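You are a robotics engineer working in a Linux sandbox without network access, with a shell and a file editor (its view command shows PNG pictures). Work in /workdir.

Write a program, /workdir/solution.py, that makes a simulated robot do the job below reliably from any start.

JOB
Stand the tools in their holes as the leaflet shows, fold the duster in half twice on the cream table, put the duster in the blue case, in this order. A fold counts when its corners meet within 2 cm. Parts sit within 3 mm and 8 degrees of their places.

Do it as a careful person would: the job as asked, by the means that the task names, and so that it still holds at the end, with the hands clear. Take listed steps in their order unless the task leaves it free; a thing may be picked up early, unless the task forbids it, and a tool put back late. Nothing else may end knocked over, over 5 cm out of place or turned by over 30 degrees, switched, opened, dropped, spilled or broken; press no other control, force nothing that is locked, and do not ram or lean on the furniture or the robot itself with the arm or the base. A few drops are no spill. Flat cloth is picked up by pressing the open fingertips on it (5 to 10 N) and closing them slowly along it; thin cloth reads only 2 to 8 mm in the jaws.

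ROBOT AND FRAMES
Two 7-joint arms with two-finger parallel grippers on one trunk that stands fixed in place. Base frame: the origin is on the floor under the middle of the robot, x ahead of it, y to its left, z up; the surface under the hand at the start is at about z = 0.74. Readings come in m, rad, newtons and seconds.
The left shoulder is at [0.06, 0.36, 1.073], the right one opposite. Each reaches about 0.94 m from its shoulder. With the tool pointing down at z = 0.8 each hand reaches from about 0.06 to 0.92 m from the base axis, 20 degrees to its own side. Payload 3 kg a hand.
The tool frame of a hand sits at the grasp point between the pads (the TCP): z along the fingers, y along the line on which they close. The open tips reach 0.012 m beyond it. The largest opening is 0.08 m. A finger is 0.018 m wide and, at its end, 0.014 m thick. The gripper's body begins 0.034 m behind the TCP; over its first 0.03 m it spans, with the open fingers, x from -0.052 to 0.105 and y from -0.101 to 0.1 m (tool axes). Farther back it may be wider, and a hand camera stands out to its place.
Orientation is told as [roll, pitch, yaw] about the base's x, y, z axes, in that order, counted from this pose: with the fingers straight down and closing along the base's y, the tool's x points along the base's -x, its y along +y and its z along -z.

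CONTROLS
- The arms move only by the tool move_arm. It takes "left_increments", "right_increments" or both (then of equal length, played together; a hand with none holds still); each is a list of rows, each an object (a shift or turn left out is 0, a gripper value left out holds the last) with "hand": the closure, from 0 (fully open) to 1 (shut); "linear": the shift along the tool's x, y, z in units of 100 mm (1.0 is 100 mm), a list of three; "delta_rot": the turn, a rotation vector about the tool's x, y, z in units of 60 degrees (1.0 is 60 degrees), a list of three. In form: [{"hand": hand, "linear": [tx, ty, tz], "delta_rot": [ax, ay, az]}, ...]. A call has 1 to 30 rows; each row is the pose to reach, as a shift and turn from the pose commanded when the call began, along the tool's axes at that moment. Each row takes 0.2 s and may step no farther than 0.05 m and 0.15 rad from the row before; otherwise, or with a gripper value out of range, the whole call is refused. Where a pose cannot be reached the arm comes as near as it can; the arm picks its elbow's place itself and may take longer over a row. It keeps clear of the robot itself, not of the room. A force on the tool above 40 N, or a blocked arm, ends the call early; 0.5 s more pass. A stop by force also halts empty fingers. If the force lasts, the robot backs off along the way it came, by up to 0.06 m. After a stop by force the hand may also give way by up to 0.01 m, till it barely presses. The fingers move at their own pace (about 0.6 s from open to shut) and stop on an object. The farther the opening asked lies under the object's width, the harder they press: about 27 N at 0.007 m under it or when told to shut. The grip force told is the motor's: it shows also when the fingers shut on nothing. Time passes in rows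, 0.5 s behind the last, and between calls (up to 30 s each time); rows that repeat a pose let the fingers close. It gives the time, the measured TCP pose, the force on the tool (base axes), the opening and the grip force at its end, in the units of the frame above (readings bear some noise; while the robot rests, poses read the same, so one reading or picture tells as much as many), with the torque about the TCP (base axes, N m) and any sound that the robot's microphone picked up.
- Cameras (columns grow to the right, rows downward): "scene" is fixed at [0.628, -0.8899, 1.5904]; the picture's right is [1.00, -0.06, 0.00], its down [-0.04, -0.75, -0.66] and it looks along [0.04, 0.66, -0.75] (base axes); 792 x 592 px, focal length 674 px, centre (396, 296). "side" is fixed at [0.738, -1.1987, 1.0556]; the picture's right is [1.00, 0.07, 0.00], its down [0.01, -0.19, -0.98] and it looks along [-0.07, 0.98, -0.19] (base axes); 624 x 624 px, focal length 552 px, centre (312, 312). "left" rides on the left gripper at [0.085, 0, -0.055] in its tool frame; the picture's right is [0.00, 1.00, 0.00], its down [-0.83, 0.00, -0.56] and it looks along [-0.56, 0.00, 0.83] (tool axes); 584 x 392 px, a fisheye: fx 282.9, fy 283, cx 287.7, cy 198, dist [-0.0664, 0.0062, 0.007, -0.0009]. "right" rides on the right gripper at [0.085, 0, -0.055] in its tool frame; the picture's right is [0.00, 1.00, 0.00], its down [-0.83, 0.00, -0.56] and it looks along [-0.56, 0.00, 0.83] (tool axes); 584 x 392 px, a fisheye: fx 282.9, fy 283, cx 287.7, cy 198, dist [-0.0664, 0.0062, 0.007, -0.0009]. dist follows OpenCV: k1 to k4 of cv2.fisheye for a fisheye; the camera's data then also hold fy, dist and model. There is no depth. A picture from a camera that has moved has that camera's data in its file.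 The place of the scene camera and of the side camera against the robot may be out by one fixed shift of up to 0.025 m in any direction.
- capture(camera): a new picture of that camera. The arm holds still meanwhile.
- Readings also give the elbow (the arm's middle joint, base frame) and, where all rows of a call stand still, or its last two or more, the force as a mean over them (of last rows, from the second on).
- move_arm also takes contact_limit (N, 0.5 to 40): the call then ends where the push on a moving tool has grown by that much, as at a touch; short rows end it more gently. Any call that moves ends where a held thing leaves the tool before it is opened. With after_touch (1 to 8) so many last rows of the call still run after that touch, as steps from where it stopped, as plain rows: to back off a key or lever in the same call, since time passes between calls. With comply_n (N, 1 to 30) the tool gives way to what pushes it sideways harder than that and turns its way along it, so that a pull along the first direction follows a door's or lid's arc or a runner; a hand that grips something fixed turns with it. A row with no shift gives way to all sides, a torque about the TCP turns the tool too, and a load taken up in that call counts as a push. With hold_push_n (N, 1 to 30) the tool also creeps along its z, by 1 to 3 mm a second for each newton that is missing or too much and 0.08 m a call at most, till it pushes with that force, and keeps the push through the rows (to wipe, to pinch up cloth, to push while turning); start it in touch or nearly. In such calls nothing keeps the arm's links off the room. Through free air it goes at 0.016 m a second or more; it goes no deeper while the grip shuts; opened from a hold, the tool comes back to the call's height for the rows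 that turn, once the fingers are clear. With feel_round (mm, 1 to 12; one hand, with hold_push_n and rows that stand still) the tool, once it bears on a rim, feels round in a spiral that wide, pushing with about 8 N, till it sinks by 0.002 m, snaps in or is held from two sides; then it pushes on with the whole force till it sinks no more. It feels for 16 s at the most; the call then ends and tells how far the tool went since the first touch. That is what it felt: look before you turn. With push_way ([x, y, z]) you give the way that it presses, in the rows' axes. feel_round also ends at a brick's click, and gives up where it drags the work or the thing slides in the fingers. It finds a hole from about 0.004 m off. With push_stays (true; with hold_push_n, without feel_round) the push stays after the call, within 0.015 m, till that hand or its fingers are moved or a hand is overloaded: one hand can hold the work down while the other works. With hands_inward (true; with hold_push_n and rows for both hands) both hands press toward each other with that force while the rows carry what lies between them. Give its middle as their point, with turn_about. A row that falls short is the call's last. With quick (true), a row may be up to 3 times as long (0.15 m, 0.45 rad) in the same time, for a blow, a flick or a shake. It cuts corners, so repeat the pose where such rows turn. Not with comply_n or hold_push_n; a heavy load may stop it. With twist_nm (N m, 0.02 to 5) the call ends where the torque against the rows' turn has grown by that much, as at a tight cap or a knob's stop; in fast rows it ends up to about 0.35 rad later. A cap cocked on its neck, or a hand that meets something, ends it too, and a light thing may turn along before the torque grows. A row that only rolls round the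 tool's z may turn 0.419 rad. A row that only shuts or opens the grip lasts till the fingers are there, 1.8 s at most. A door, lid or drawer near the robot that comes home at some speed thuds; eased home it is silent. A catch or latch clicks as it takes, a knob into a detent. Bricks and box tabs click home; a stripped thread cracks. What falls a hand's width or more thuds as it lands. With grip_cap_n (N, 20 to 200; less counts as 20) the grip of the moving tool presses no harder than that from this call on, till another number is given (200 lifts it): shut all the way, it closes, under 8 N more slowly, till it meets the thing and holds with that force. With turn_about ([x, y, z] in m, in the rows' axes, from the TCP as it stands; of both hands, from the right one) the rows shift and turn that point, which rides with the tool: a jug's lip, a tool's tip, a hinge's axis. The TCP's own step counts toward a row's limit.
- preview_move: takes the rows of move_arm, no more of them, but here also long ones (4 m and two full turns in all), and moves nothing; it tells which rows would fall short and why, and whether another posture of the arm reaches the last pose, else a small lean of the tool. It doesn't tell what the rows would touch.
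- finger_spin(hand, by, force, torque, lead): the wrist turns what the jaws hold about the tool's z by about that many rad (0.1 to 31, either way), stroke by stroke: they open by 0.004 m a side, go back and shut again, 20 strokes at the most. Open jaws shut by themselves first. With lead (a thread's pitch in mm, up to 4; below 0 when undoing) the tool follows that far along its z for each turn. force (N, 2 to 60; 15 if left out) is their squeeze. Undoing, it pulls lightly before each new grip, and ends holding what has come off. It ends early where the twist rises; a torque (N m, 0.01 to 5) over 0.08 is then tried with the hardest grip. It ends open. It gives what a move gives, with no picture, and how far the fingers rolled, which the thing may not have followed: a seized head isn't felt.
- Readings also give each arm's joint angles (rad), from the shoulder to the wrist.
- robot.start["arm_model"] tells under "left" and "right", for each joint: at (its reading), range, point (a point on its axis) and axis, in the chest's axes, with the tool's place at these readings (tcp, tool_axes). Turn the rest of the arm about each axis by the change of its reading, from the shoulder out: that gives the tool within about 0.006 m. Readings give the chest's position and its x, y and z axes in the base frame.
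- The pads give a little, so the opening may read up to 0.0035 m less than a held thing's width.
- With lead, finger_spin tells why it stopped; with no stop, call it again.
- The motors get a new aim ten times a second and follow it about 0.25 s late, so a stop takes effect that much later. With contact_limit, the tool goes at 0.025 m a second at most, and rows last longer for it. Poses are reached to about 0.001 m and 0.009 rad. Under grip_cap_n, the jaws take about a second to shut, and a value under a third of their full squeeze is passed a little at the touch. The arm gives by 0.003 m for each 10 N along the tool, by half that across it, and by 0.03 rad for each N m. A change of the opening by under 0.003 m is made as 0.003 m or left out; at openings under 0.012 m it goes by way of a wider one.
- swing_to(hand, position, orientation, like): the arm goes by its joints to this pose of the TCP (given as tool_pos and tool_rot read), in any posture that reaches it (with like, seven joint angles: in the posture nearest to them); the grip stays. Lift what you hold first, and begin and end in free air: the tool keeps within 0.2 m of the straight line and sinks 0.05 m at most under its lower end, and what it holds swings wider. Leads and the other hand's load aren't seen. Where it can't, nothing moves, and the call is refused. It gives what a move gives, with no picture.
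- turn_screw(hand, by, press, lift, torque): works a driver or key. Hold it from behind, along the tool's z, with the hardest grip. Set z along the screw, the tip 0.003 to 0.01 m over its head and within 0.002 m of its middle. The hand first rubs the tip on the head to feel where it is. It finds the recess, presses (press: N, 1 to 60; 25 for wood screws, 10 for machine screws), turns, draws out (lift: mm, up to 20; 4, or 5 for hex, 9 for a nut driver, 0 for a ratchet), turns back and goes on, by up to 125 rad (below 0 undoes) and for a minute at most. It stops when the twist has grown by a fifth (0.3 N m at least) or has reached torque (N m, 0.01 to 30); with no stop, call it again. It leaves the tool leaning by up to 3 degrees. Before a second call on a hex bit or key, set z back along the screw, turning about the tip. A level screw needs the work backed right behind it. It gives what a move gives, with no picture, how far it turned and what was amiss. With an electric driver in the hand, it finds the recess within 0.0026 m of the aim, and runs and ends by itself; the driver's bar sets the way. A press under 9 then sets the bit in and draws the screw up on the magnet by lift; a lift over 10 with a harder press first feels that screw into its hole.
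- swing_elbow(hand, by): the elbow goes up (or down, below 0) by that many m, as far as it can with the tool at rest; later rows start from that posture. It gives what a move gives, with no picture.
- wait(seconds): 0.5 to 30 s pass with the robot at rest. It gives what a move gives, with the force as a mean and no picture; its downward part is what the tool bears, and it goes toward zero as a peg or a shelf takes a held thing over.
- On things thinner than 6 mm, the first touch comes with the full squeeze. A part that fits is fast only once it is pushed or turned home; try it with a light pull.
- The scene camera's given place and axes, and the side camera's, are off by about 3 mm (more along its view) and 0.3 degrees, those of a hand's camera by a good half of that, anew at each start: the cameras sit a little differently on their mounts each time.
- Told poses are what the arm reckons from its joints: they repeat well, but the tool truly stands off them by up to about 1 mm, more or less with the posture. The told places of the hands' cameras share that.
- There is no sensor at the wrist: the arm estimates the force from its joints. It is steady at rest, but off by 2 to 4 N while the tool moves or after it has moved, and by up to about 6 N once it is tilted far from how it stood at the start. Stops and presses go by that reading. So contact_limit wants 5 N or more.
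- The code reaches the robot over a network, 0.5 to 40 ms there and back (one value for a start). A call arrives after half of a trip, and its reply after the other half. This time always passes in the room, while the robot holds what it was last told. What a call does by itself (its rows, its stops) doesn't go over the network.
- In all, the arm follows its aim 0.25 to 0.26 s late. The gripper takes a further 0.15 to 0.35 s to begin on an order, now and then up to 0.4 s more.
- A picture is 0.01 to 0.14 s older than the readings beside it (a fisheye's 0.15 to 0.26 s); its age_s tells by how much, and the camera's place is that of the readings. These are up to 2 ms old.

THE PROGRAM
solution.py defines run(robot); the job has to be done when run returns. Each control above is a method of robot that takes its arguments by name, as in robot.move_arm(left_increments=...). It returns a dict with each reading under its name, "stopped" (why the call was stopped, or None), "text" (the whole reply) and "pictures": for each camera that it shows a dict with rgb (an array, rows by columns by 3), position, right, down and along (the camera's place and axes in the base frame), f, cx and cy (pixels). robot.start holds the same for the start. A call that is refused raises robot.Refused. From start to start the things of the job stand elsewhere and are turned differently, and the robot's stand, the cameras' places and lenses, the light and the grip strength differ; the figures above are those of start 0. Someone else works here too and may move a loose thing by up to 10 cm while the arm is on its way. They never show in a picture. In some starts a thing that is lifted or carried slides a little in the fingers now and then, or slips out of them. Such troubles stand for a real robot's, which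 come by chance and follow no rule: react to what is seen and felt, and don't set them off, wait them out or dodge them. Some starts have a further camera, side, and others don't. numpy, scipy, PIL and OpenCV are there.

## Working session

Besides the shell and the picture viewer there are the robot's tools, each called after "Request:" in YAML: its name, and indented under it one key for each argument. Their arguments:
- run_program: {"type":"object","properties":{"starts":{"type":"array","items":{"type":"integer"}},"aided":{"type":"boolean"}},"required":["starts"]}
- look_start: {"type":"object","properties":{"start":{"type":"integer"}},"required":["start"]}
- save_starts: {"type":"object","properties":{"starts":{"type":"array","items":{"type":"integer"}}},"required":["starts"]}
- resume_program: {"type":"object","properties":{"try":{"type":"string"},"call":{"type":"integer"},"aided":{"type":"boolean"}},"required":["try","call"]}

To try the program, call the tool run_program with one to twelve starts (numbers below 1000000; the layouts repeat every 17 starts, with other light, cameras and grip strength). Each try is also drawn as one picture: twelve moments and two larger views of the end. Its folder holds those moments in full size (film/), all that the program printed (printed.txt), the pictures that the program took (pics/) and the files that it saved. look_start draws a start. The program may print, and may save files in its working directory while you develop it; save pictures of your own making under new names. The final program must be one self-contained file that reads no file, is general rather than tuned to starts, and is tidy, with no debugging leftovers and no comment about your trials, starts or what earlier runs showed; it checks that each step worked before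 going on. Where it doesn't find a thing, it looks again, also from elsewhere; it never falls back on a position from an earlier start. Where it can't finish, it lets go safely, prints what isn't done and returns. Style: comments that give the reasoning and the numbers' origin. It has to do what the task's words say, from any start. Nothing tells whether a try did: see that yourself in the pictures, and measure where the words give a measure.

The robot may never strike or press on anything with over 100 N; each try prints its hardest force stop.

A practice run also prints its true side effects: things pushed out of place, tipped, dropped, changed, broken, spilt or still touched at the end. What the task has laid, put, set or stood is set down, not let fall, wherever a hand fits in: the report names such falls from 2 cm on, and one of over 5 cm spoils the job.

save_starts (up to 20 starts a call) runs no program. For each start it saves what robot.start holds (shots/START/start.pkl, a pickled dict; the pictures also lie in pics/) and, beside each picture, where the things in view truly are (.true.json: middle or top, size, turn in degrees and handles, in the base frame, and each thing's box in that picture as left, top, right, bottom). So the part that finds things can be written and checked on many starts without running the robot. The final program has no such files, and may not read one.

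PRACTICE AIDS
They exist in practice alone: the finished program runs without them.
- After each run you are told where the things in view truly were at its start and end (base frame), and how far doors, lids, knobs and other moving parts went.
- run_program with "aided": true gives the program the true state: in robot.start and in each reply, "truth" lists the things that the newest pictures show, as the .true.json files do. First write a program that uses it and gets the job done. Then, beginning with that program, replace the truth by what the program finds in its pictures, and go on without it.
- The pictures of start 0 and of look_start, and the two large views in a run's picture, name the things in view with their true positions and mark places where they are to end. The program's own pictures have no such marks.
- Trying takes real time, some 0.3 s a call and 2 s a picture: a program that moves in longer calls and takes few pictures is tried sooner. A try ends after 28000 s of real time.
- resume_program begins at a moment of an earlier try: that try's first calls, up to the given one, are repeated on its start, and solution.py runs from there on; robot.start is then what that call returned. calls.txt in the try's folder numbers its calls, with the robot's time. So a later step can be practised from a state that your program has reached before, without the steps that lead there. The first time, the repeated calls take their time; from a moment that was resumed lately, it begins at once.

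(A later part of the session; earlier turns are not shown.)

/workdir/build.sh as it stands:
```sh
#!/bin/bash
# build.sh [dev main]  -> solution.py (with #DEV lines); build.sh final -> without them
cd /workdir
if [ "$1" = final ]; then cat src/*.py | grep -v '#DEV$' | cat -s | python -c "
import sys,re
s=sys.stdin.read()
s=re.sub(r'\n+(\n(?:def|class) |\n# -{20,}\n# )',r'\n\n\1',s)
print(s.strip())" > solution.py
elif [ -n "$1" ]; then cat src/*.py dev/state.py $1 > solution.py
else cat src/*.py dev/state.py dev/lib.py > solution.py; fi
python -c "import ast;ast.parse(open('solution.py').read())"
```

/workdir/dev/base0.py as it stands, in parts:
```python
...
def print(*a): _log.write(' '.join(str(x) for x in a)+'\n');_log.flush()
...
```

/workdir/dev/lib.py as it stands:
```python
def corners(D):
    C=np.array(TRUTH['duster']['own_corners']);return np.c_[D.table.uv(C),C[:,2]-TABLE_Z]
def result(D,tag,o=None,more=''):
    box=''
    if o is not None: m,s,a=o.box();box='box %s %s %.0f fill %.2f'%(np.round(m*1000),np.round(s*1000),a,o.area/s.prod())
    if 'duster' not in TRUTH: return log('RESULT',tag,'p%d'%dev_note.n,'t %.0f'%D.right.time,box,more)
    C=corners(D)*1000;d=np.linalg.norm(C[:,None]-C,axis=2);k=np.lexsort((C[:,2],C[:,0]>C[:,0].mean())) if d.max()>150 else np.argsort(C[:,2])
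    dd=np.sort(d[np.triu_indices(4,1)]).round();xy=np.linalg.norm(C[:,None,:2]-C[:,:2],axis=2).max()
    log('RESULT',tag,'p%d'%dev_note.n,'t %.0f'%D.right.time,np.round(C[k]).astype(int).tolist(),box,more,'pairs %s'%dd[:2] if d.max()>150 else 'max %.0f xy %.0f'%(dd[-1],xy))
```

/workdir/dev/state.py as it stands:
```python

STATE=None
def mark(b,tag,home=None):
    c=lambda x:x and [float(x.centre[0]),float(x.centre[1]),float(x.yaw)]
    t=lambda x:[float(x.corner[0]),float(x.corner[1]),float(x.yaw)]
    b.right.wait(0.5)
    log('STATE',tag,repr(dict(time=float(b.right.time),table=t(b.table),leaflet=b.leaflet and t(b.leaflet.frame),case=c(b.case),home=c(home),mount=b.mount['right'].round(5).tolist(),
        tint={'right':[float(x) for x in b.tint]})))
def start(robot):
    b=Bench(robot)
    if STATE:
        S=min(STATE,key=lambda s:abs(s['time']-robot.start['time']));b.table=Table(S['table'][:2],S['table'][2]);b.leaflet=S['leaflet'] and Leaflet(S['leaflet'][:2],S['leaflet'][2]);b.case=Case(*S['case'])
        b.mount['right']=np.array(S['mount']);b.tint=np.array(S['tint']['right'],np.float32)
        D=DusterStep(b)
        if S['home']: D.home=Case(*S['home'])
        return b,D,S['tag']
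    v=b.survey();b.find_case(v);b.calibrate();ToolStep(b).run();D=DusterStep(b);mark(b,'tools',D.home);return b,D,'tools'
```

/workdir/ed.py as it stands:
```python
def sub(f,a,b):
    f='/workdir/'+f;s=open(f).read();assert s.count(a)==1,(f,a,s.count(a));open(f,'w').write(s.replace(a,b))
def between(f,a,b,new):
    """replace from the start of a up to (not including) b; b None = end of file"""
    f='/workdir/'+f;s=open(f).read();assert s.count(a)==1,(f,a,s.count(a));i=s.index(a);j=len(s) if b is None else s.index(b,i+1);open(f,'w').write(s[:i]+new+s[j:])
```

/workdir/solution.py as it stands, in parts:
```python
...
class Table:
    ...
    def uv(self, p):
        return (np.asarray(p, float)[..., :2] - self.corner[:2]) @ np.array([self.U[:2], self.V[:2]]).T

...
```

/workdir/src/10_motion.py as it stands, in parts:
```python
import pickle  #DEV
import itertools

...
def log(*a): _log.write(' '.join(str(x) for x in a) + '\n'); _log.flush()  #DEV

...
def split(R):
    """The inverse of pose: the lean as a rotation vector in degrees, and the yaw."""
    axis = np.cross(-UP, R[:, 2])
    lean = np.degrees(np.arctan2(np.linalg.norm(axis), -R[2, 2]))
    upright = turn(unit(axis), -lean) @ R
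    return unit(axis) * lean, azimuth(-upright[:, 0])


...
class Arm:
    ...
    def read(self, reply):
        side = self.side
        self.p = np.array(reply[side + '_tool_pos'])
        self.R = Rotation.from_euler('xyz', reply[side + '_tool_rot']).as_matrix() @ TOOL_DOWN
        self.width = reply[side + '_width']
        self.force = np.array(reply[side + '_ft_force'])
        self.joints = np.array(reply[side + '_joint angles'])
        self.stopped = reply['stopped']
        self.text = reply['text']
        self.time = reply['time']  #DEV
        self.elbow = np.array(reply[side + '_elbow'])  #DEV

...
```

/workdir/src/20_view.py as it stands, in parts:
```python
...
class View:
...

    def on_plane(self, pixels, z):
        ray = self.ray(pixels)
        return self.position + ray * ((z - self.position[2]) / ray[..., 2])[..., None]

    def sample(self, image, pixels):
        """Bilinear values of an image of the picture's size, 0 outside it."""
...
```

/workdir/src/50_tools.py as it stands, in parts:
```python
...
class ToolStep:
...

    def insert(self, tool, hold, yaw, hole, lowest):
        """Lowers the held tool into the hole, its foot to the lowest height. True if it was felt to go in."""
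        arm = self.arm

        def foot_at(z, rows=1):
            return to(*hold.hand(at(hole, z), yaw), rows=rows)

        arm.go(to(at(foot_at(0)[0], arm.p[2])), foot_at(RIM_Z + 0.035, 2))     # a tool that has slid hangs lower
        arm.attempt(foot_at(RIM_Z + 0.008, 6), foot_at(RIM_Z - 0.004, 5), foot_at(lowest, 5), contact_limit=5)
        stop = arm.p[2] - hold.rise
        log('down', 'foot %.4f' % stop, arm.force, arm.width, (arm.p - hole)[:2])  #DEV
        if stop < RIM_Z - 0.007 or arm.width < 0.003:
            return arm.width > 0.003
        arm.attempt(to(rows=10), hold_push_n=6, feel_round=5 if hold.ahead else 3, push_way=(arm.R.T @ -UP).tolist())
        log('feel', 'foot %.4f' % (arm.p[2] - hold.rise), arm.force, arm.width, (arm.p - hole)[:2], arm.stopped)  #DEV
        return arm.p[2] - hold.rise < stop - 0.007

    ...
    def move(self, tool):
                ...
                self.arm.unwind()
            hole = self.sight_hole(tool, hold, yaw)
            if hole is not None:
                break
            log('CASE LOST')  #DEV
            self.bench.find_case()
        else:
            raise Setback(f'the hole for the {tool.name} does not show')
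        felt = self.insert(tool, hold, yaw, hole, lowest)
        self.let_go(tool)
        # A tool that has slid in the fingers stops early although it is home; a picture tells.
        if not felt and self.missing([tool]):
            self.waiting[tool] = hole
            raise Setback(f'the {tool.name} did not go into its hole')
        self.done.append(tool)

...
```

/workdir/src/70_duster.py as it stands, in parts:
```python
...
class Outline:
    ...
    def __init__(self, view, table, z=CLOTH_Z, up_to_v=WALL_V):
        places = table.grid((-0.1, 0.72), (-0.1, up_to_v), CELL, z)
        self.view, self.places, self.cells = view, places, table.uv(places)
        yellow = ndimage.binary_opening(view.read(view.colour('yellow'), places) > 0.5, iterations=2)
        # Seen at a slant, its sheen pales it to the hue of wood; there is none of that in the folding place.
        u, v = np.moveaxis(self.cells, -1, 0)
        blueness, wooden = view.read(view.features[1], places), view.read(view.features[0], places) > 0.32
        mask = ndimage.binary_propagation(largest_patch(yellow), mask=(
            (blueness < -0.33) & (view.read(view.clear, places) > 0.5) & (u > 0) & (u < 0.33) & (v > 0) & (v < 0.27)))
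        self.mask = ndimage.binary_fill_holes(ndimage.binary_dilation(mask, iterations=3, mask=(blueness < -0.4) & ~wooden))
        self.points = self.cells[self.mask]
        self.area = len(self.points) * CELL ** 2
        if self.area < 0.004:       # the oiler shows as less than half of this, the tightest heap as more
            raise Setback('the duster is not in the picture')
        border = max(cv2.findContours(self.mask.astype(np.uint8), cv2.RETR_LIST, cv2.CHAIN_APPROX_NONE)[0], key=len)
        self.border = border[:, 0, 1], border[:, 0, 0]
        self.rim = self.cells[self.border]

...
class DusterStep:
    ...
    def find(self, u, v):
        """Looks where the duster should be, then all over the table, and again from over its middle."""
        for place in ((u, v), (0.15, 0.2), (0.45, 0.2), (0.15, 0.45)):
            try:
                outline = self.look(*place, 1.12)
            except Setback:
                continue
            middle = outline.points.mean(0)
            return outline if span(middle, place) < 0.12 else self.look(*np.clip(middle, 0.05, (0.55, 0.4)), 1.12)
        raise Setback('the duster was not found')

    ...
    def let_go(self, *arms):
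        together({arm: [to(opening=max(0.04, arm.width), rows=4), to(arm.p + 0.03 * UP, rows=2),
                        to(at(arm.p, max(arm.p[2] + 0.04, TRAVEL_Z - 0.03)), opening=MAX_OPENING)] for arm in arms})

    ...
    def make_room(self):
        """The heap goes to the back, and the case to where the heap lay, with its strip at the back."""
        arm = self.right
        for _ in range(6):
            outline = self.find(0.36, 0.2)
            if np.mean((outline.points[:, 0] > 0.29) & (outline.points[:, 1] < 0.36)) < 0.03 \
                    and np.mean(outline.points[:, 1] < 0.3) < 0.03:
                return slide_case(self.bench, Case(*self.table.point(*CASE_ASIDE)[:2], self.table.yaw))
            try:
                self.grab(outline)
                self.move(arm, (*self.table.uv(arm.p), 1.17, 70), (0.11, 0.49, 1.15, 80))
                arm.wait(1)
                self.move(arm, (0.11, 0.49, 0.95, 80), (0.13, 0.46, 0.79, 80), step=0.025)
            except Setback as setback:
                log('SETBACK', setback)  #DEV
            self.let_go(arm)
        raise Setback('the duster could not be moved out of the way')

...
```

```bash
cd /workdir; cat src/30_things.py
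```

```text
# ----------------------------------------------------------------------------
# The case and the tools
# ----------------------------------------------------------------------------

# The case, measured in pictures: x runs along its foam strip from the widest
# hole to the narrowest, y from the plain end wall towards the strip.
CASE_HALF = (0.096, 0.120)
RIM_Z, FLOOR_Z = TABLE_Z + 0.026, TABLE_Z + 0.004
STRIP_FROM = 0.069
INSIDE_Y = -0.023                               # middle of the free floor
HOLE_Y, HOLE_FLOOR_Z = 0.093, TABLE_Z + 0.006
HOLE_X = np.array([-0.0757, -0.0386, -0.0054, 0.0247, 0.0518, 0.0778])
HOLE_RADIUS = np.array([0.0124, 0.0104, 0.0082, 0.0068, 0.0054, 0.0038])


class Case:
    def __init__(self, x, y, yaw):
        self.centre, self.yaw = np.array([x, y, 0.0]), yaw

    def point(self, x, y, z=RIM_Z):
        x, y = np.asarray(x, float)[..., None], np.asarray(y, float)[..., None]
        return self.centre + x * heading(self.yaw) + y * heading(self.yaw + 90) + z * UP

    def holes(self):
        return self.point(HOLE_X, HOLE_Y)

    def seat(self, tool):
        """The foot of the tool when it stands in its hole."""
        return self.point(HOLE_X[tool.hole], HOLE_Y, HOLE_FLOOR_Z)

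    def standing(self):
        return [(tool, self.seat(tool)) for tool in TOOLS]


def find_case(view, places, yaws):
    """The case among the places (a grid, rows by columns by 3) and yaws, and its score
    from 0 to 1: blue rim and floor, a dark strip, and nothing of these round it."""
    x, y = (m.ravel() for m in np.meshgrid(np.arange(-0.108, 0.109, 0.008), np.arange(-0.132, 0.133, 0.008)))
    outside = (abs(x) > CASE_HALF[0]) | (abs(y) > CASE_HALF[1])
    strip = ~outside & (y > STRIP_FROM)
    floor = ~outside & ~strip
    blue, foam, duster = (view.read(view.colour(c), at(places[0, 0], RIM_Z) + places - places[0, 0])
                          for c in ('blue', 'foam', 'yellow'))
    steps = np.array([places[1, 0] - places[0, 0], places[0, 1] - places[0, 0]])[:, :2]
    half = int(0.175 / np.linalg.norm(steps[0])) + 1
    best = (-9.0, None)
    for yaw in yaws:
        cells = np.round(Case(0, 0, yaw).point(x, y)[:, :2] @ np.linalg.inv(steps)).astype(int) + half
        score = 0
        for image, part, weight in ((blue + 0.7 * duster, floor, 0.5), (foam, strip, 0.5), (blue + foam, outside, -0.5)):
            kernel = np.zeros((2 * half + 1,) * 2, np.float32)
            np.add.at(kernel, tuple(cells[part].T), weight / part.sum())
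            score = score + cv2.filter2D(image, -1, kernel, borderType=cv2.BORDER_CONSTANT)
        k = np.unravel_index(score.argmax(), score.shape)
        if score[k] > best[0]:
            best = float(score[k]), Case(*places[k][:2], yaw)
    return best[::-1]


def fit_case(view, case):
    """The case's place to a millimetre, by its outer edge in a view from over its middle."""
    along = np.linspace(-0.85, 0.85, 30)
    sides = [(along * CASE_HALF[0], s * CASE_HALF[1] + 0 * along, 0, s) for s in (-1, 1)]
    sides += [(s * CASE_HALF[0] + 0 * along, along * CASE_HALF[1], s, 0) for s in (-1, 1)]
    part = np.maximum(view.colour('blue'), view.colour('foam'))
    blueness = cv2.GaussianBlur(np.clip(view.features[1] - view.features[0], 0, 0.5), (0, 0), 0.7)

    def contrast(x, image, width):
        c = Case(*x)
        return np.array([np.mean(view.read(image, c.point(px - width * nx, py - width * ny))
                                 - view.read(image, c.point(px + width * nx, py + width * ny)))
                         for px, py, nx, ny in sides])

    x = np.array([*case.centre[:2], case.yaw])
    for image, widths in ((part, (0.003, 0.008, 0.016)), (blueness, (0.001, 0.002))):
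        start = x + np.vstack([np.zeros(3), np.diag([widths[1], widths[1], 300 * widths[1]])])
        x = optimize.minimize(lambda x: -sum(contrast(x, image, w).sum() for w in widths), x, method='Nelder-Mead',
                              options={'initial_simplex': start, 'xatol': 0.0002, 'fatol': 0.001}).x
    return Case(*x), float(np.sort(contrast(x, part, 0.004))[1:].mean())


def ring(count):
    a = np.arange(count) * 2 * np.pi / count
    return np.stack([np.cos(a), np.sin(a), 0 * a], -1)


def square_grid(half, step):
    steps = np.arange(-round(half / step), round(half / step) + 1) * step
    return np.stack(np.meshgrid(steps, steps, [0.0]), -1).reshape(-1, 3)


def find_holes(view, case, which, reach=0.008):
    """Middles of the empty holes that show within reach of their places on case.
    They are searched for as a row, so that none is taken for its neighbour."""
    shade = cv2.GaussianBlur(np.log(view.rgb.mean(-1) + 6), (0, 0), 0.6)
    outward, shifts = ring(32), square_grid(reach, 0.0007)

    def darkness(middles, radius):
        rim = middles[..., None, :]
        step = (view.read(shade, rim + outward * (radius + 0.001))
                - view.read(shade, rim + outward * (radius - 0.001)))
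        return np.clip(step, -0.25, 0.25).mean(-1)      # a hole is 0.3 to 1 darker in ln

    middle, best = case.holes()[which].mean(0), (-1.0, None)
    for twist in (0, -1.5, 1.5, -3, 3):
        holes = middle + (case.holes() - middle) @ turn(UP, twist).T
        score = sum(darkness(holes[k] + shifts, HOLE_RADIUS[k]) for k in which)
        if score.max() > best[0]:
            best = score.max(), holes + shifts[score.argmax()]
    found = {}
    for k in which:
        near = best[1][k] + square_grid(0.0015, 0.0003)
        score = darkness(near, HOLE_RADIUS[k])
        if score.max() < 0.17:
            continue
        # The steepest rise along each spoke lies on the rim; a circle is fitted to these.
        spoke = HOLE_RADIUS[k] + np.arange(-0.002, 0.002, 0.0001)
        guess = near[score > score.max() - 0.01].mean(0)
        profile = view.read(shade, guess + outward[:, None] * spoke[:, None])
        rim = spoke[ndimage.gaussian_filter1d(profile, 3, axis=1, order=1).argmax(1)]
        fit = optimize.least_squares(lambda c: (outward[:, :2] @ c[:2] + c[2] - rim) * 1000,
                                     [0, 0, HOLE_RADIUS[k]], loss='cauchy', f_scale=0.2).x
        found[k] = guess + level(fit)
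    return found


def calibrate(sightings, case):
    """The hand camera's mounting error and the case's place, from the holes as
    seen with the hand turned different ways: sightings are (view, holes found)."""
    seen = [(view, list(holes), view.pixel(list(holes.values()))) for view, holes in sightings]

    def misfit(x):
        holes, out = Case(*x[6:]).holes(), [x[:3] / 0.002, x[3:6] / 0.003]  # spreads from the task
        for view, which, pixels in seen:
            view.correct(x[:6])
            out.append((view.pixel(holes[which]) - pixels).ravel() / 0.4)
        return np.concatenate(out)

    x = optimize.least_squares(misfit, [0] * 6 + [*case.centre[:2], case.yaw],
                               x_scale=[0.001] * 8 + [0.3], loss='soft_l1').x
    log('mount', np.round(x[:3] * 1000, 1), np.round(np.degrees(x[3:6]), 2), 'rms %.2f' % np.std(misfit(x)[6:] * .4), [len(s[1]) for s in seen])  #DEV
    return x[:6], Case(*x[6:])


class Tool:
    """A turned part. bands: (colour, height, radius, height, radius) in mm from the foot.
    grips: heights of the TCP over the foot (mm) at which the pads lie on straight sides."""

    def __init__(self, name, hole, grips, bands):
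        self.name, self.hole, self.grips = name, hole, np.array(grips) / 1000
        self.height = bands[-1][3] / 1000
        self.z = np.arange(0.00025, self.height, 0.0005)
        band = np.searchsorted([b[3] / 1000 for b in bands], self.z)
        self.r = np.array([np.interp(z * 1000, bands[k][1::2], bands[k][2::2]) / 1000
                           for z, k in zip(self.z, band)])
        self.colour = np.array([bands[k][0] for k in band])
        self.opening = 2 * self.r.max() + 0.012     # 6 mm of play a side while the fingers pass it
        self.slope = np.max((self.r[1:] - self.r[0]) / self.z[1:])      # of its axis when it lies on the table

    def width_at(self, rise):
        """What the pads meet: they reach from 12 mm below the TCP to 5 mm above it."""
        return 2 * self.r[(self.z > rise - TIP) & (self.z < rise + 0.005)].max(initial=0.0)


# In the leaflet's order, which fills the holes from the widest to the narrowest.
# The shapes are measured in close pictures.
TOOLS = [
    Tool('oiler', 0, (45, 48), [('yellow', 0, 11.5, 44, 11.5), ('yellow', 44, 11.5, 49.5, 5.5),
                                ('red', 49.5, 5.5, 57, 5.5), ('red', 57, 5.5, 76, 1)]),
    Tool('drill chuck', 1, (27, 31, 35, 40, 45), [('dark', 0, 9.4, 23, 9.4), ('steel', 23, 9.6, 41.5, 9.6),
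                                                  ('dark', 41.5, 9.3, 52, 3)]),
    Tool('brass arbor', 2, (27, 31, 35, 40, 45), [('brass', 0, 7.5, 41, 7.5), ('brass', 41, 3.5, 54, 3.5)]),
    Tool('chip brush', 3, (51, 56, 61), [('wood', 0, 6, 52, 6), ('steel', 52, 6.2, 64, 6.2),
                                         ('dark', 64, 5.7, 82, 7.2)]),
    Tool('marking crayon', 4, (40, 45, 50, 56), [('green', 0, 4.7, 60, 4.7), ('green', 60, 4.7, 70, 1.5)]),
    Tool('tommy bar', 5, (35, 39, 58), [('steel', 0, 3.2, 49, 3.2), ('red', 49, 5.5, 55, 7),
                                        ('red', 55, 7, 61, 7), ('red', 61, 7, 64, 4.5)]),
]
BLOCK_Z, BLOCK_FLOOR_Z = TABLE_Z + 0.018, TABLE_Z + 0.006   # the wooden block: top, floor of its holes


def cross_section(view, points, axes):
    """At points on a tool's axis: the unit vectors towards the camera and sideways, both
    square to the axis, and the tangent of the angle between the axis and the line of sight."""
    sight = view.position - points
    along = (sight * axes).sum(-1, keepdims=True)
    toward = sight - along * axes
    distance = np.linalg.norm(toward, axis=-1, keepdims=True) + 1e-9
    return toward / distance, np.cross(toward / distance, axes), (distance / (abs(along) + 1e-9))[..., 0]


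def likeness(views, tool, feet, axes=UP, every=0.004, margin=0.004, lowest=0.024):
    """For each of the feet (n by 3), from 0 to 1, how well the views show the tool there:
    its bands' colours down its middle, and others beside it. The lowest part is left
    out, since it may stand in a hole."""
    picks = np.searchsorted(tool.z, np.arange(tool.height - 0.002, lowest, -every))[::-1]
    z, r, colours = tool.z[picks], tool.r[picks], tool.colour[picks]
    # A band shows only in a view so slanting that nothing above it overhangs it.
    overhang = np.array([np.max((tool.r[k:] - tool.r[k]) / (tool.z[k:] - tool.z[k] + 1e-4)) for k in picks])
    # Steel mirrors what is round it and wood looks like the block, so they count for little.
    weight = np.where(np.isin(colours, ('steel', 'wood')), 0.15, 1.0)
    total, seen = np.zeros(len(feet)), np.zeros(len(feet))
    for view in views:
        toward, aside, slant = cross_section(view, feet + tool.height / 2 * axes, axes)
        for k in range(len(picks)):
            middle, fits = feet + z[k] * axes, view.colour(colours[k])
            front = view.pixel(middle + 0.8 * r[k] * toward)
            beside = [view.read(fits, middle + s * (tool.r.max() + margin) * aside) for s in (-1, 1)]
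            w = weight[k] * view.sample(view.clear, front) * (slant > overhang[k])
            total += w * view.sample(fits, front) * (1 - 0.5 * sum(beside) * weight[k])
            seen += w
    # A place that hardly shows in the views is not to score well on a few pixels.
    return total / np.maximum(seen, 0.6 * len(views) * weight.sum())


def outline_fit(views, tool, feet, axes=UP, lowest=0.014):
    """For each of the feet, how sharply the colour changes across the tool's two sides."""
    picks = np.arange(np.searchsorted(tool.z, lowest), len(tool.z), 3)
    middles = feet[:, None] + tool.z[picks, None] * np.reshape(axes, (-1, 1, 3))
    total = np.zeros(len(feet))
    for view in views:
        aside = cross_section(view, feet + tool.height / 2 * axes, axes)[1][:, None]
        for side in (-aside, aside):
            inner, outer = (view.pixel(middles + (tool.r[picks, None] + d) * side) for d in (-0.0008, 0.0008))
            change = np.linalg.norm(view.sample(view.ln, inner) - view.sample(view.ln, outer), axis=-1)
            total += (np.minimum(change, 0.8) * view.sample(view.clear, outer)).mean(1)
    return total / (2 * len(views))


def shows_seated(view, tool, case):
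    """Whether the tool shows in its hole. Dark parts look much like the foam, so for
    tools that have them the hole must be covered; the chuck has little else to show."""
    if 'dark' in tool.colour and find_holes(view, case, [tool.hole], 0.003):
        return False
    alike = likeness([view], tool, case.seat(tool) + square_grid(0.002, 0.001), UP, 0.002, 0.002).max()
    return alike > 0.3 or set(tool.colour) <= {'dark', 'steel'}


def pin_down(views, tool, near, on_block=False):
    """The foot of the tool that stands near that place, from close views of two sides.
    Where the block is round it, it stands in one of its holes unless on_block."""
    def best(feet):
        return feet[(outline_fit(views, tool, feet) + 0.5 * likeness(views, tool, feet, UP, 0.002, 0.002)).argmax()]

    z = BLOCK_Z if on_block else BLOCK_FLOOR_Z
    foot = best(at(near, BLOCK_Z if on_block else TABLE_Z + 0.003) + square_grid(0.015, 0.001))
    around = at(foot, BLOCK_Z) + (tool.r[0] + 0.005) * ring(24)
    in_block = sum(view.read(view.colour('block') - view.colour('table'), around).sum() for view in views) > 0
    return best(at(foot, z if in_block else TABLE_Z) + square_grid(0.003, 0.00025))


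def find_tools(views, tools, places, ruled_out):
    """{tool: foot} for those of the tools that stand on one of the places (n by 3), but not
    at a (tool, place) of ruled_out. The surest is placed first and keeps the others off."""
    feet = places * [1, 1, 0] + (TABLE_Z + 0.003) * UP
    scores = {tool: likeness(views, tool, feet) for tool in tools}
    for tool, place in ruled_out:
        if tool in scores:
            scores[tool][np.linalg.norm((feet - place)[:, :2], axis=1) < 0.012] *= 0.7
    found = {}
    while scores:
        tool = max(scores, key=lambda t: scores[t].max())
        score = scores.pop(tool)
        log('  coarse', tool.name, feet[score.argmax()], '%.2f' % score.max(), 'next %.2f' % score[np.linalg.norm(feet - feet[score.argmax()], axis=1) > .02].max())  #DEV
        if score.max() < 0.4:
            break
        found[tool] = feet[score.argmax()]
        for other in scores.values():
            other[np.linalg.norm(feet - found[tool], axis=1) < 0.018] = 0
    return found


def fallen_fit(views, tool, feet, axes, every):
    """For tools in any attitude: their likeness, and how sharply the colour changes at their
    sides, at their ends and between their bands. Attitudes that pierce the table score 0."""
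    marks = np.r_[0, np.flatnonzero(tool.colour[1:] != tool.colour[:-1]), len(tool.z) - 1]
    sharp = outline_fit(views, tool, feet, axes, 0.0)
    for view, k in itertools.product(views, marks):
        front = feet + tool.z[k] * axes + 0.7 * tool.r[k] * cross_section(view, feet, axes)[0]
        change = view.read(view.ln, front + 0.002 * axes) - view.read(view.ln, front - 0.002 * axes)
        sharp += np.minimum(np.linalg.norm(change, axis=1), 0.8) / (2 * len(views) * len(marks))
    lowest = (feet[:, 2:] + tool.z[::8] * axes[:, 2:] - tool.r[::8] * np.sqrt(1 - axes[:, 2:] ** 2)).min(1)
    alike = likeness(views, tool, feet, axes, every, every, 0.002)
    return alike, (sharp + 0.6 * alike) * (lowest > TABLE_Z - 0.003)


def find_fallen(views, tool, near, reach, avoid=()):
    """The tool as it lies or leans within reach of that place, off the places to avoid: (sureness,
    foot, axis towards its top). In close views the tool itself scores over 0.95 and a fold of the
    duster under 0.9. Its most telling band is looked for first, then all attitudes about it."""
    colour = next(c for c in ('red', 'green', 'brass', 'dark') if c in tool.colour)
    band = np.percentile(tool.z[tool.colour == colour], 35)
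    places = np.vstack([at(near, TABLE_Z + z) + square_grid(reach, 0.003) for z in np.arange(0.006, 0.04, 0.006)])
    # The foam and the duster have such colours too, but over a wider patch.
    spot = sum(view.read(view.colour(colour) - 0.7 * cv2.blur(view.colour(colour), (41, 41)), places) for view in views)
    for place in avoid:
        spot[np.linalg.norm((places - place)[:, :2], axis=1) < 0.04] = 0
    places = places[np.argsort(-spot)[:300]]
    axes = np.array([np.sin(tilt) * heading(yaw) + np.cos(tilt) * UP
                     for tilt in np.radians((18, 37, 55, 72, 90, 108, 125)) for yaw in range(0, 360, 15)])
    places, axes = np.repeat(places, len(axes), 0), np.tile(axes, (len(places), 1))
    shake = np.random.default_rng(0).normal
    for size in (0.004, 0.003, 0.002, 0.0015, 0.001, 0.0007, 0.0005):
        best = np.argsort(-fallen_fit(views, tool, places - band * axes, axes, 0.004)[1])[:int(1e4 * size)]
        jitter = shake(0, size, (2, len(best), 100, 3)) * (np.arange(100) > 0)[:, None]
        places, axes = (places[best, None] + jitter[0]).reshape(-1, 3), (axes[best, None] + 30 * jitter[1]).reshape(-1, 3)
        axes /= np.linalg.norm(axes, axis=1, keepdims=True)
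    alike, score = fallen_fit(views, tool, places - band * axes, axes, 0.003)
    k = score.argmax()
    log('fallen', tool.name, places[k] + (tool.height / 2 - band) * axes[k], 'az %.0f tilt %.0f alike %.2f score %.2f' % (azimuth(axes[k]), np.degrees(np.arccos(axes[k, 2])), alike[k], score[k]), TRUTH.get(tool.name))  #DEV
    return (alike[k] + score[k]) / 2, places[k] - band * axes[k], axes[k]
```

```bash
cd /workdir; cat > /tmp/a.py <<'E'
from ed import *
import re,glob
sub('src/70_duster.py',"""            except Setback as setback:
                log('SETBACK', setback)  #DEV
            self.let_go(arm)""","""            except Setback as setback:
                log('SETBACK', setback)  #DEV
                pass    # the next picture shows where it has come to lie
            self.let_go(arm)""")
for f in glob.glob('src/*.py'):
    s=open(f).read()
    s=re.sub(r"except Setback as setback:\n( +log\(.*)setback\)  #DEV",r"except Setback:\n\1sys.exception())  #DEV",s)
    open(f,'w').write(s)
sub('src/10_motion.py',"import pickle  #DEV\nimport itertools",'''"""Stands six tools in the blue case's holes, folds the duster twice and lays it in the case.

The right hand's camera does the measuring, and the right hand moves the tools. The case is then
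slid aside, since it stands where both arms have to work. They spread the duster, fold it by lifting
it at the middles of two hems, and the right hand folds it again, tows it into the case and slides
that back. Each step is checked in a picture or by the grip, and repeated if it did not work.
"""
import pickle, sys  #DEV
import itertools''')
E
python - < /tmp/a.py; cat > unused.py <<'E'
"""names that are set but never read in solution.py"""
import ast,collections
T=ast.parse(open('solution.py').read())
loads=collections.Counter(n.id for n in ast.walk(T) if isinstance(n,ast.Name) and isinstance(n.ctx,ast.Load))
attrs=collections.Counter(n.attr for n in ast.walk(T) if isinstance(n,ast.Attribute) and isinstance(n.ctx,ast.Load))
import builtins
stores={n.id for n in ast.walk(T) if isinstance(n,ast.Name) and not isinstance(n.ctx,ast.Load)}|{n.name for n in ast.walk(T) if isinstance(n,(ast.FunctionDef,ast.ClassDef,ast.ExceptHandler))}|{a.arg for a in ast.walk(T) if isinstance(a,ast.arg)}|{(a.asname or a.name) for a in ast.walk(T) if isinstance(a,ast.alias)}
print('undefined',[k for k in loads if k not in stores and not hasattr(builtins,k)])
for n in ast.walk(T):
    if isinstance(n,(ast.FunctionDef,ast.ClassDef)) and not loads[n.name] and not attrs[n.name] and n.name!='__init__': print('unused def',n.name,n.lineno)
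    if isinstance(n,ast.Attribute) and isinstance(n.ctx,ast.Store) and not attrs[n.attr]: print('unused attr',n.attr,n.lineno)
    if isinstance(n,ast.FunctionDef):
        L={m.id for m in ast.walk(n) if isinstance(m,ast.Name) and isinstance(m.ctx,ast.Load)}
        S={m.id for m in ast.walk(n) if isinstance(m,ast.Name) and isinstance(m.ctx,ast.Store)}|{a.arg for a in ast.walk(n) if isinstance(a,ast.arg)}|{m.name for m in ast.walk(n) if isinstance(m,ast.ExceptHandler) and m.name}
        if S-L-{'_','self'}: print('unused local',n.name,S-L-{'_','self'})
        G={m.id for b in T.body if not isinstance(b,(ast.FunctionDef,ast.ClassDef)) for m in ast.walk(b) if isinstance(m,ast.Name)}|{b.name for b in T.body if hasattr(b,'name')}|{(a.asname or a.name) for a in ast.walk(T) if isinstance(a,ast.alias)}|{m.name for m in ast.walk(n) if isinstance(m,ast.FunctionDef)}
        if any(n in getattr(b,'body',[]) and isinstance(b,ast.ClassDef) or n is b for b in T.body) and (u:={k for k in L-S-G if not hasattr(builtins,k)}): print('unbound',n.name,u)
for b in T.body:
    if isinstance(b,ast.Assign):
        for m in ast.walk(b):
            if isinstance(m,ast.Name) and isinstance(m.ctx,ast.Store) and not loads[m.id]: print('unused global',m.id)
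L=open('solution.py').read().split('\n');print(len(L),'lines; over 120:',sum(len(l)>120 for l in L),'max',max(map(len,L)))
E
./build.sh final; python unused.py
```

```text
undefined []
unused def on_plane 361
unused local insert {'tool'}
unused attr force 106
unused attr text 109
unused attr places 1488
2173 lines; over 120: 20 max 145
```

```bash
cd /workdir; grep -n "on_plane\|\.places\b" src/*.py *.py dev/lib.py | grep -v solution | cut -c1-150; awk 'length>120{print FILENAME":"FNR": "length}' solution.py | tr '\n' ' '; cat > /tmp/a.py <<'E'
from ed import *
sub('src/10_motion.py',"self.force = np.array(reply[side + '_ft_force'])","self.force = np.array(reply[side + '_ft_force'])  #DEV")
sub('src/10_motion.py',"self.text = reply['text']","self.text = reply['text']  #DEV")
sub('src/20_view.py',"""    def on_plane(self, pixels, z):
        ray = self.ray(pixels)
        return self.position + ray * ((z - self.position[2]) / ray[..., 2])[..., None]

""","")
sub('src/50_tools.py',"def insert(self, tool, hold,","def insert(self, hold,")
sub('src/50_tools.py',"self.insert(tool, hold,","self.insert(hold,")
sub('src/70_duster.py',"self.view, self.places, self.cells = view, places, table.uv(places)","self.cells = table.uv(places)")
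E
python - < /tmp/a.py; grep -n "outline.view\|\.view\.\|o\.view" src/*.py dev/lib.py | cut -c1-140;  ./build.sh final; python unused.py; awk 'length>120' solution.py
```

```text
src/20_view.py:97:    def on_plane(self, pixels, z):
src/70_duster.py:32:        self.view, self.places, self.cells = view, places, table.uv(places)
cm.py:15:    for j,c in enumerate(T.get('duster',{}).get('own_corners',[])): cv2.circle(im,P(tb.uv(v.on_plane(v.pixel(c),0.745))),3,[(0,0,255),(255,0,
cz.py:13:        q=(tb.uv(v.on_plane(v.pixel(C[j]),z))-m+half)/res;cv2.circle(im,(int(q[0]),int(im.shape[0]-q[1])),2,[(0,0,255),(255,0,0),(0,160,0),(2
orth.py:19:            q=tb.uv(v.on_plane(v.pixel(q),z));cv2.circle(im,(int((q[0]-ur[0])/res),int((vr[1]-q[1])/res)),2,[(0,0,255),(255,0,255),(0,160,0
solution.py:530: 121 solution.py:783: 122 solution.py:1038: 123 solution.py:1163: 127 solution.py:1180: 123 solution.py:1185: 124 solution.py:1198: 127 solution.py:1237: 121 solution.py:1242: 121 solution.py:1250: 124 solution.py:1435: 128 solution.py:1495: 124 solution.py:1571: 128 solution.py:1589: 125 solution.py:1694: 126 solution.py:1783: 124 solution.py:1807: 122 solution.py:1923: 121 solution.py:1968: 128 solution.py:2100: 145 src/70_duster.py:190:        camera = -self.way[0] * self.frame.uv(self.view.position)[0]
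src/70_duster.py:192:        return self.z + (self.view.position[2] - self.z) * (a - reach) / (camera - reach)
undefined []
2167 lines; over 120: 20 max 145
        for image, part, weight in ((blue + 0.7 * duster, floor, 0.5), (foam, strip, 0.5), (blue + foam, outside, -0.5)):
        places, axes = (places[best, None] + jitter[0]).reshape(-1, 3), (axes[best, None] + 30 * jitter[1]).reshape(-1, 3)
            found += [(foot, UP)] if np.mean(alike) > 0.6 and min(alike) > 0.3 and (foot[2] == BLOCK_Z) == on_block else []
        wood = np.max([0 * u] + [view.read(view.colour('block'), points * [1, 1, 0] + BLOCK_Z * UP) for view in views], axis=0)
            opening = min(tool.height + 0.014, MAX_OPENING) if endwise else tool.opening + 0.004 + 0.006 * (skew % 180 > 0)
                np.outer((-1, 1), opening / 2 + np.array([0, 0.007, 0.014])).ravel(), np.linspace(-0.5, 0.5, 12) * opening))
                     - 0.001 * (skew % 90 > 0) - 0.0007 * (skew < 150) - 3e-5 * abs(lean) - 0.03 * abs(rise - tool.height / 2))
        self.grip(tool, *((0.7 * tool.height, tool.height + 0.002) if skew % 180 else (0.005, 2 * tool.r.max() + 0.002)))
            self.lay_down(tool, table.point(edge, 0.008 + tool.height - (p - foot) @ axis), skew, np.clip(lean, -20, 15))
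        yaw = min((a for a in wanted + np.arange(0, 360, 5) if arm.yaw_free(a, place)), key=lambda a: abs(wrap(a - wanted)))
        if span(bench.case.centre, goal.centre) < 0.01 + 0.004 * tries and abs(wrap(bench.case.yaw - goal.yaw)) < 5 + 4 * tries:
        self.mask = ndimage.binary_fill_holes(ndimage.binary_dilation(mask, iterations=3, mask=(blueness < -0.4) & ~wooden))
        return np.array([way * np.percentile(way * near[:, 0], 97), np.percentile(near[:, 1], 3)]) + (way * CELL / 2, -CELL / 2)
        return np.array(middle), np.array(sides if abs(wrap(angle, 0, 180)) < 45 else sides[::-1]) + CELL, wrap(angle, 0, 90)
        return (u > 0.003) & (v > 0.003) & (v < 0.285) & (u < self.table.uv(self.bench.case.centre)[0] - CASE_HALF[0] - 0.015)
        pad = np.array([(0, arm.width / 2 + y, z) for y in np.linspace(-0.015, 0.01, 6) for z in np.linspace(-0.025, 0, 6)])
            goals[self.right].append(to(self.table.point(u + spacing / 2, v, z), self.axes(180, lean - 5, -max(roll, 0))))
            if not (touch and span(rim, middle) < 0.015 and self.bare([place - 0.05 * back, place + 0.05 * back]).all()):
        arm.go(lower_tip(-SCOOP_GAP, 0.712, roll, MAX_OPENING, rows=3), lower_tip(-SCOOP_GAP, 0.745, roll, MAX_OPENING, rows=4),
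        self.expect(outline.measures(SIDE / 2, SIDE / 2) and span(outline.box()[0], middle) < 0.03, 'the duster does not lie square in the case')
```

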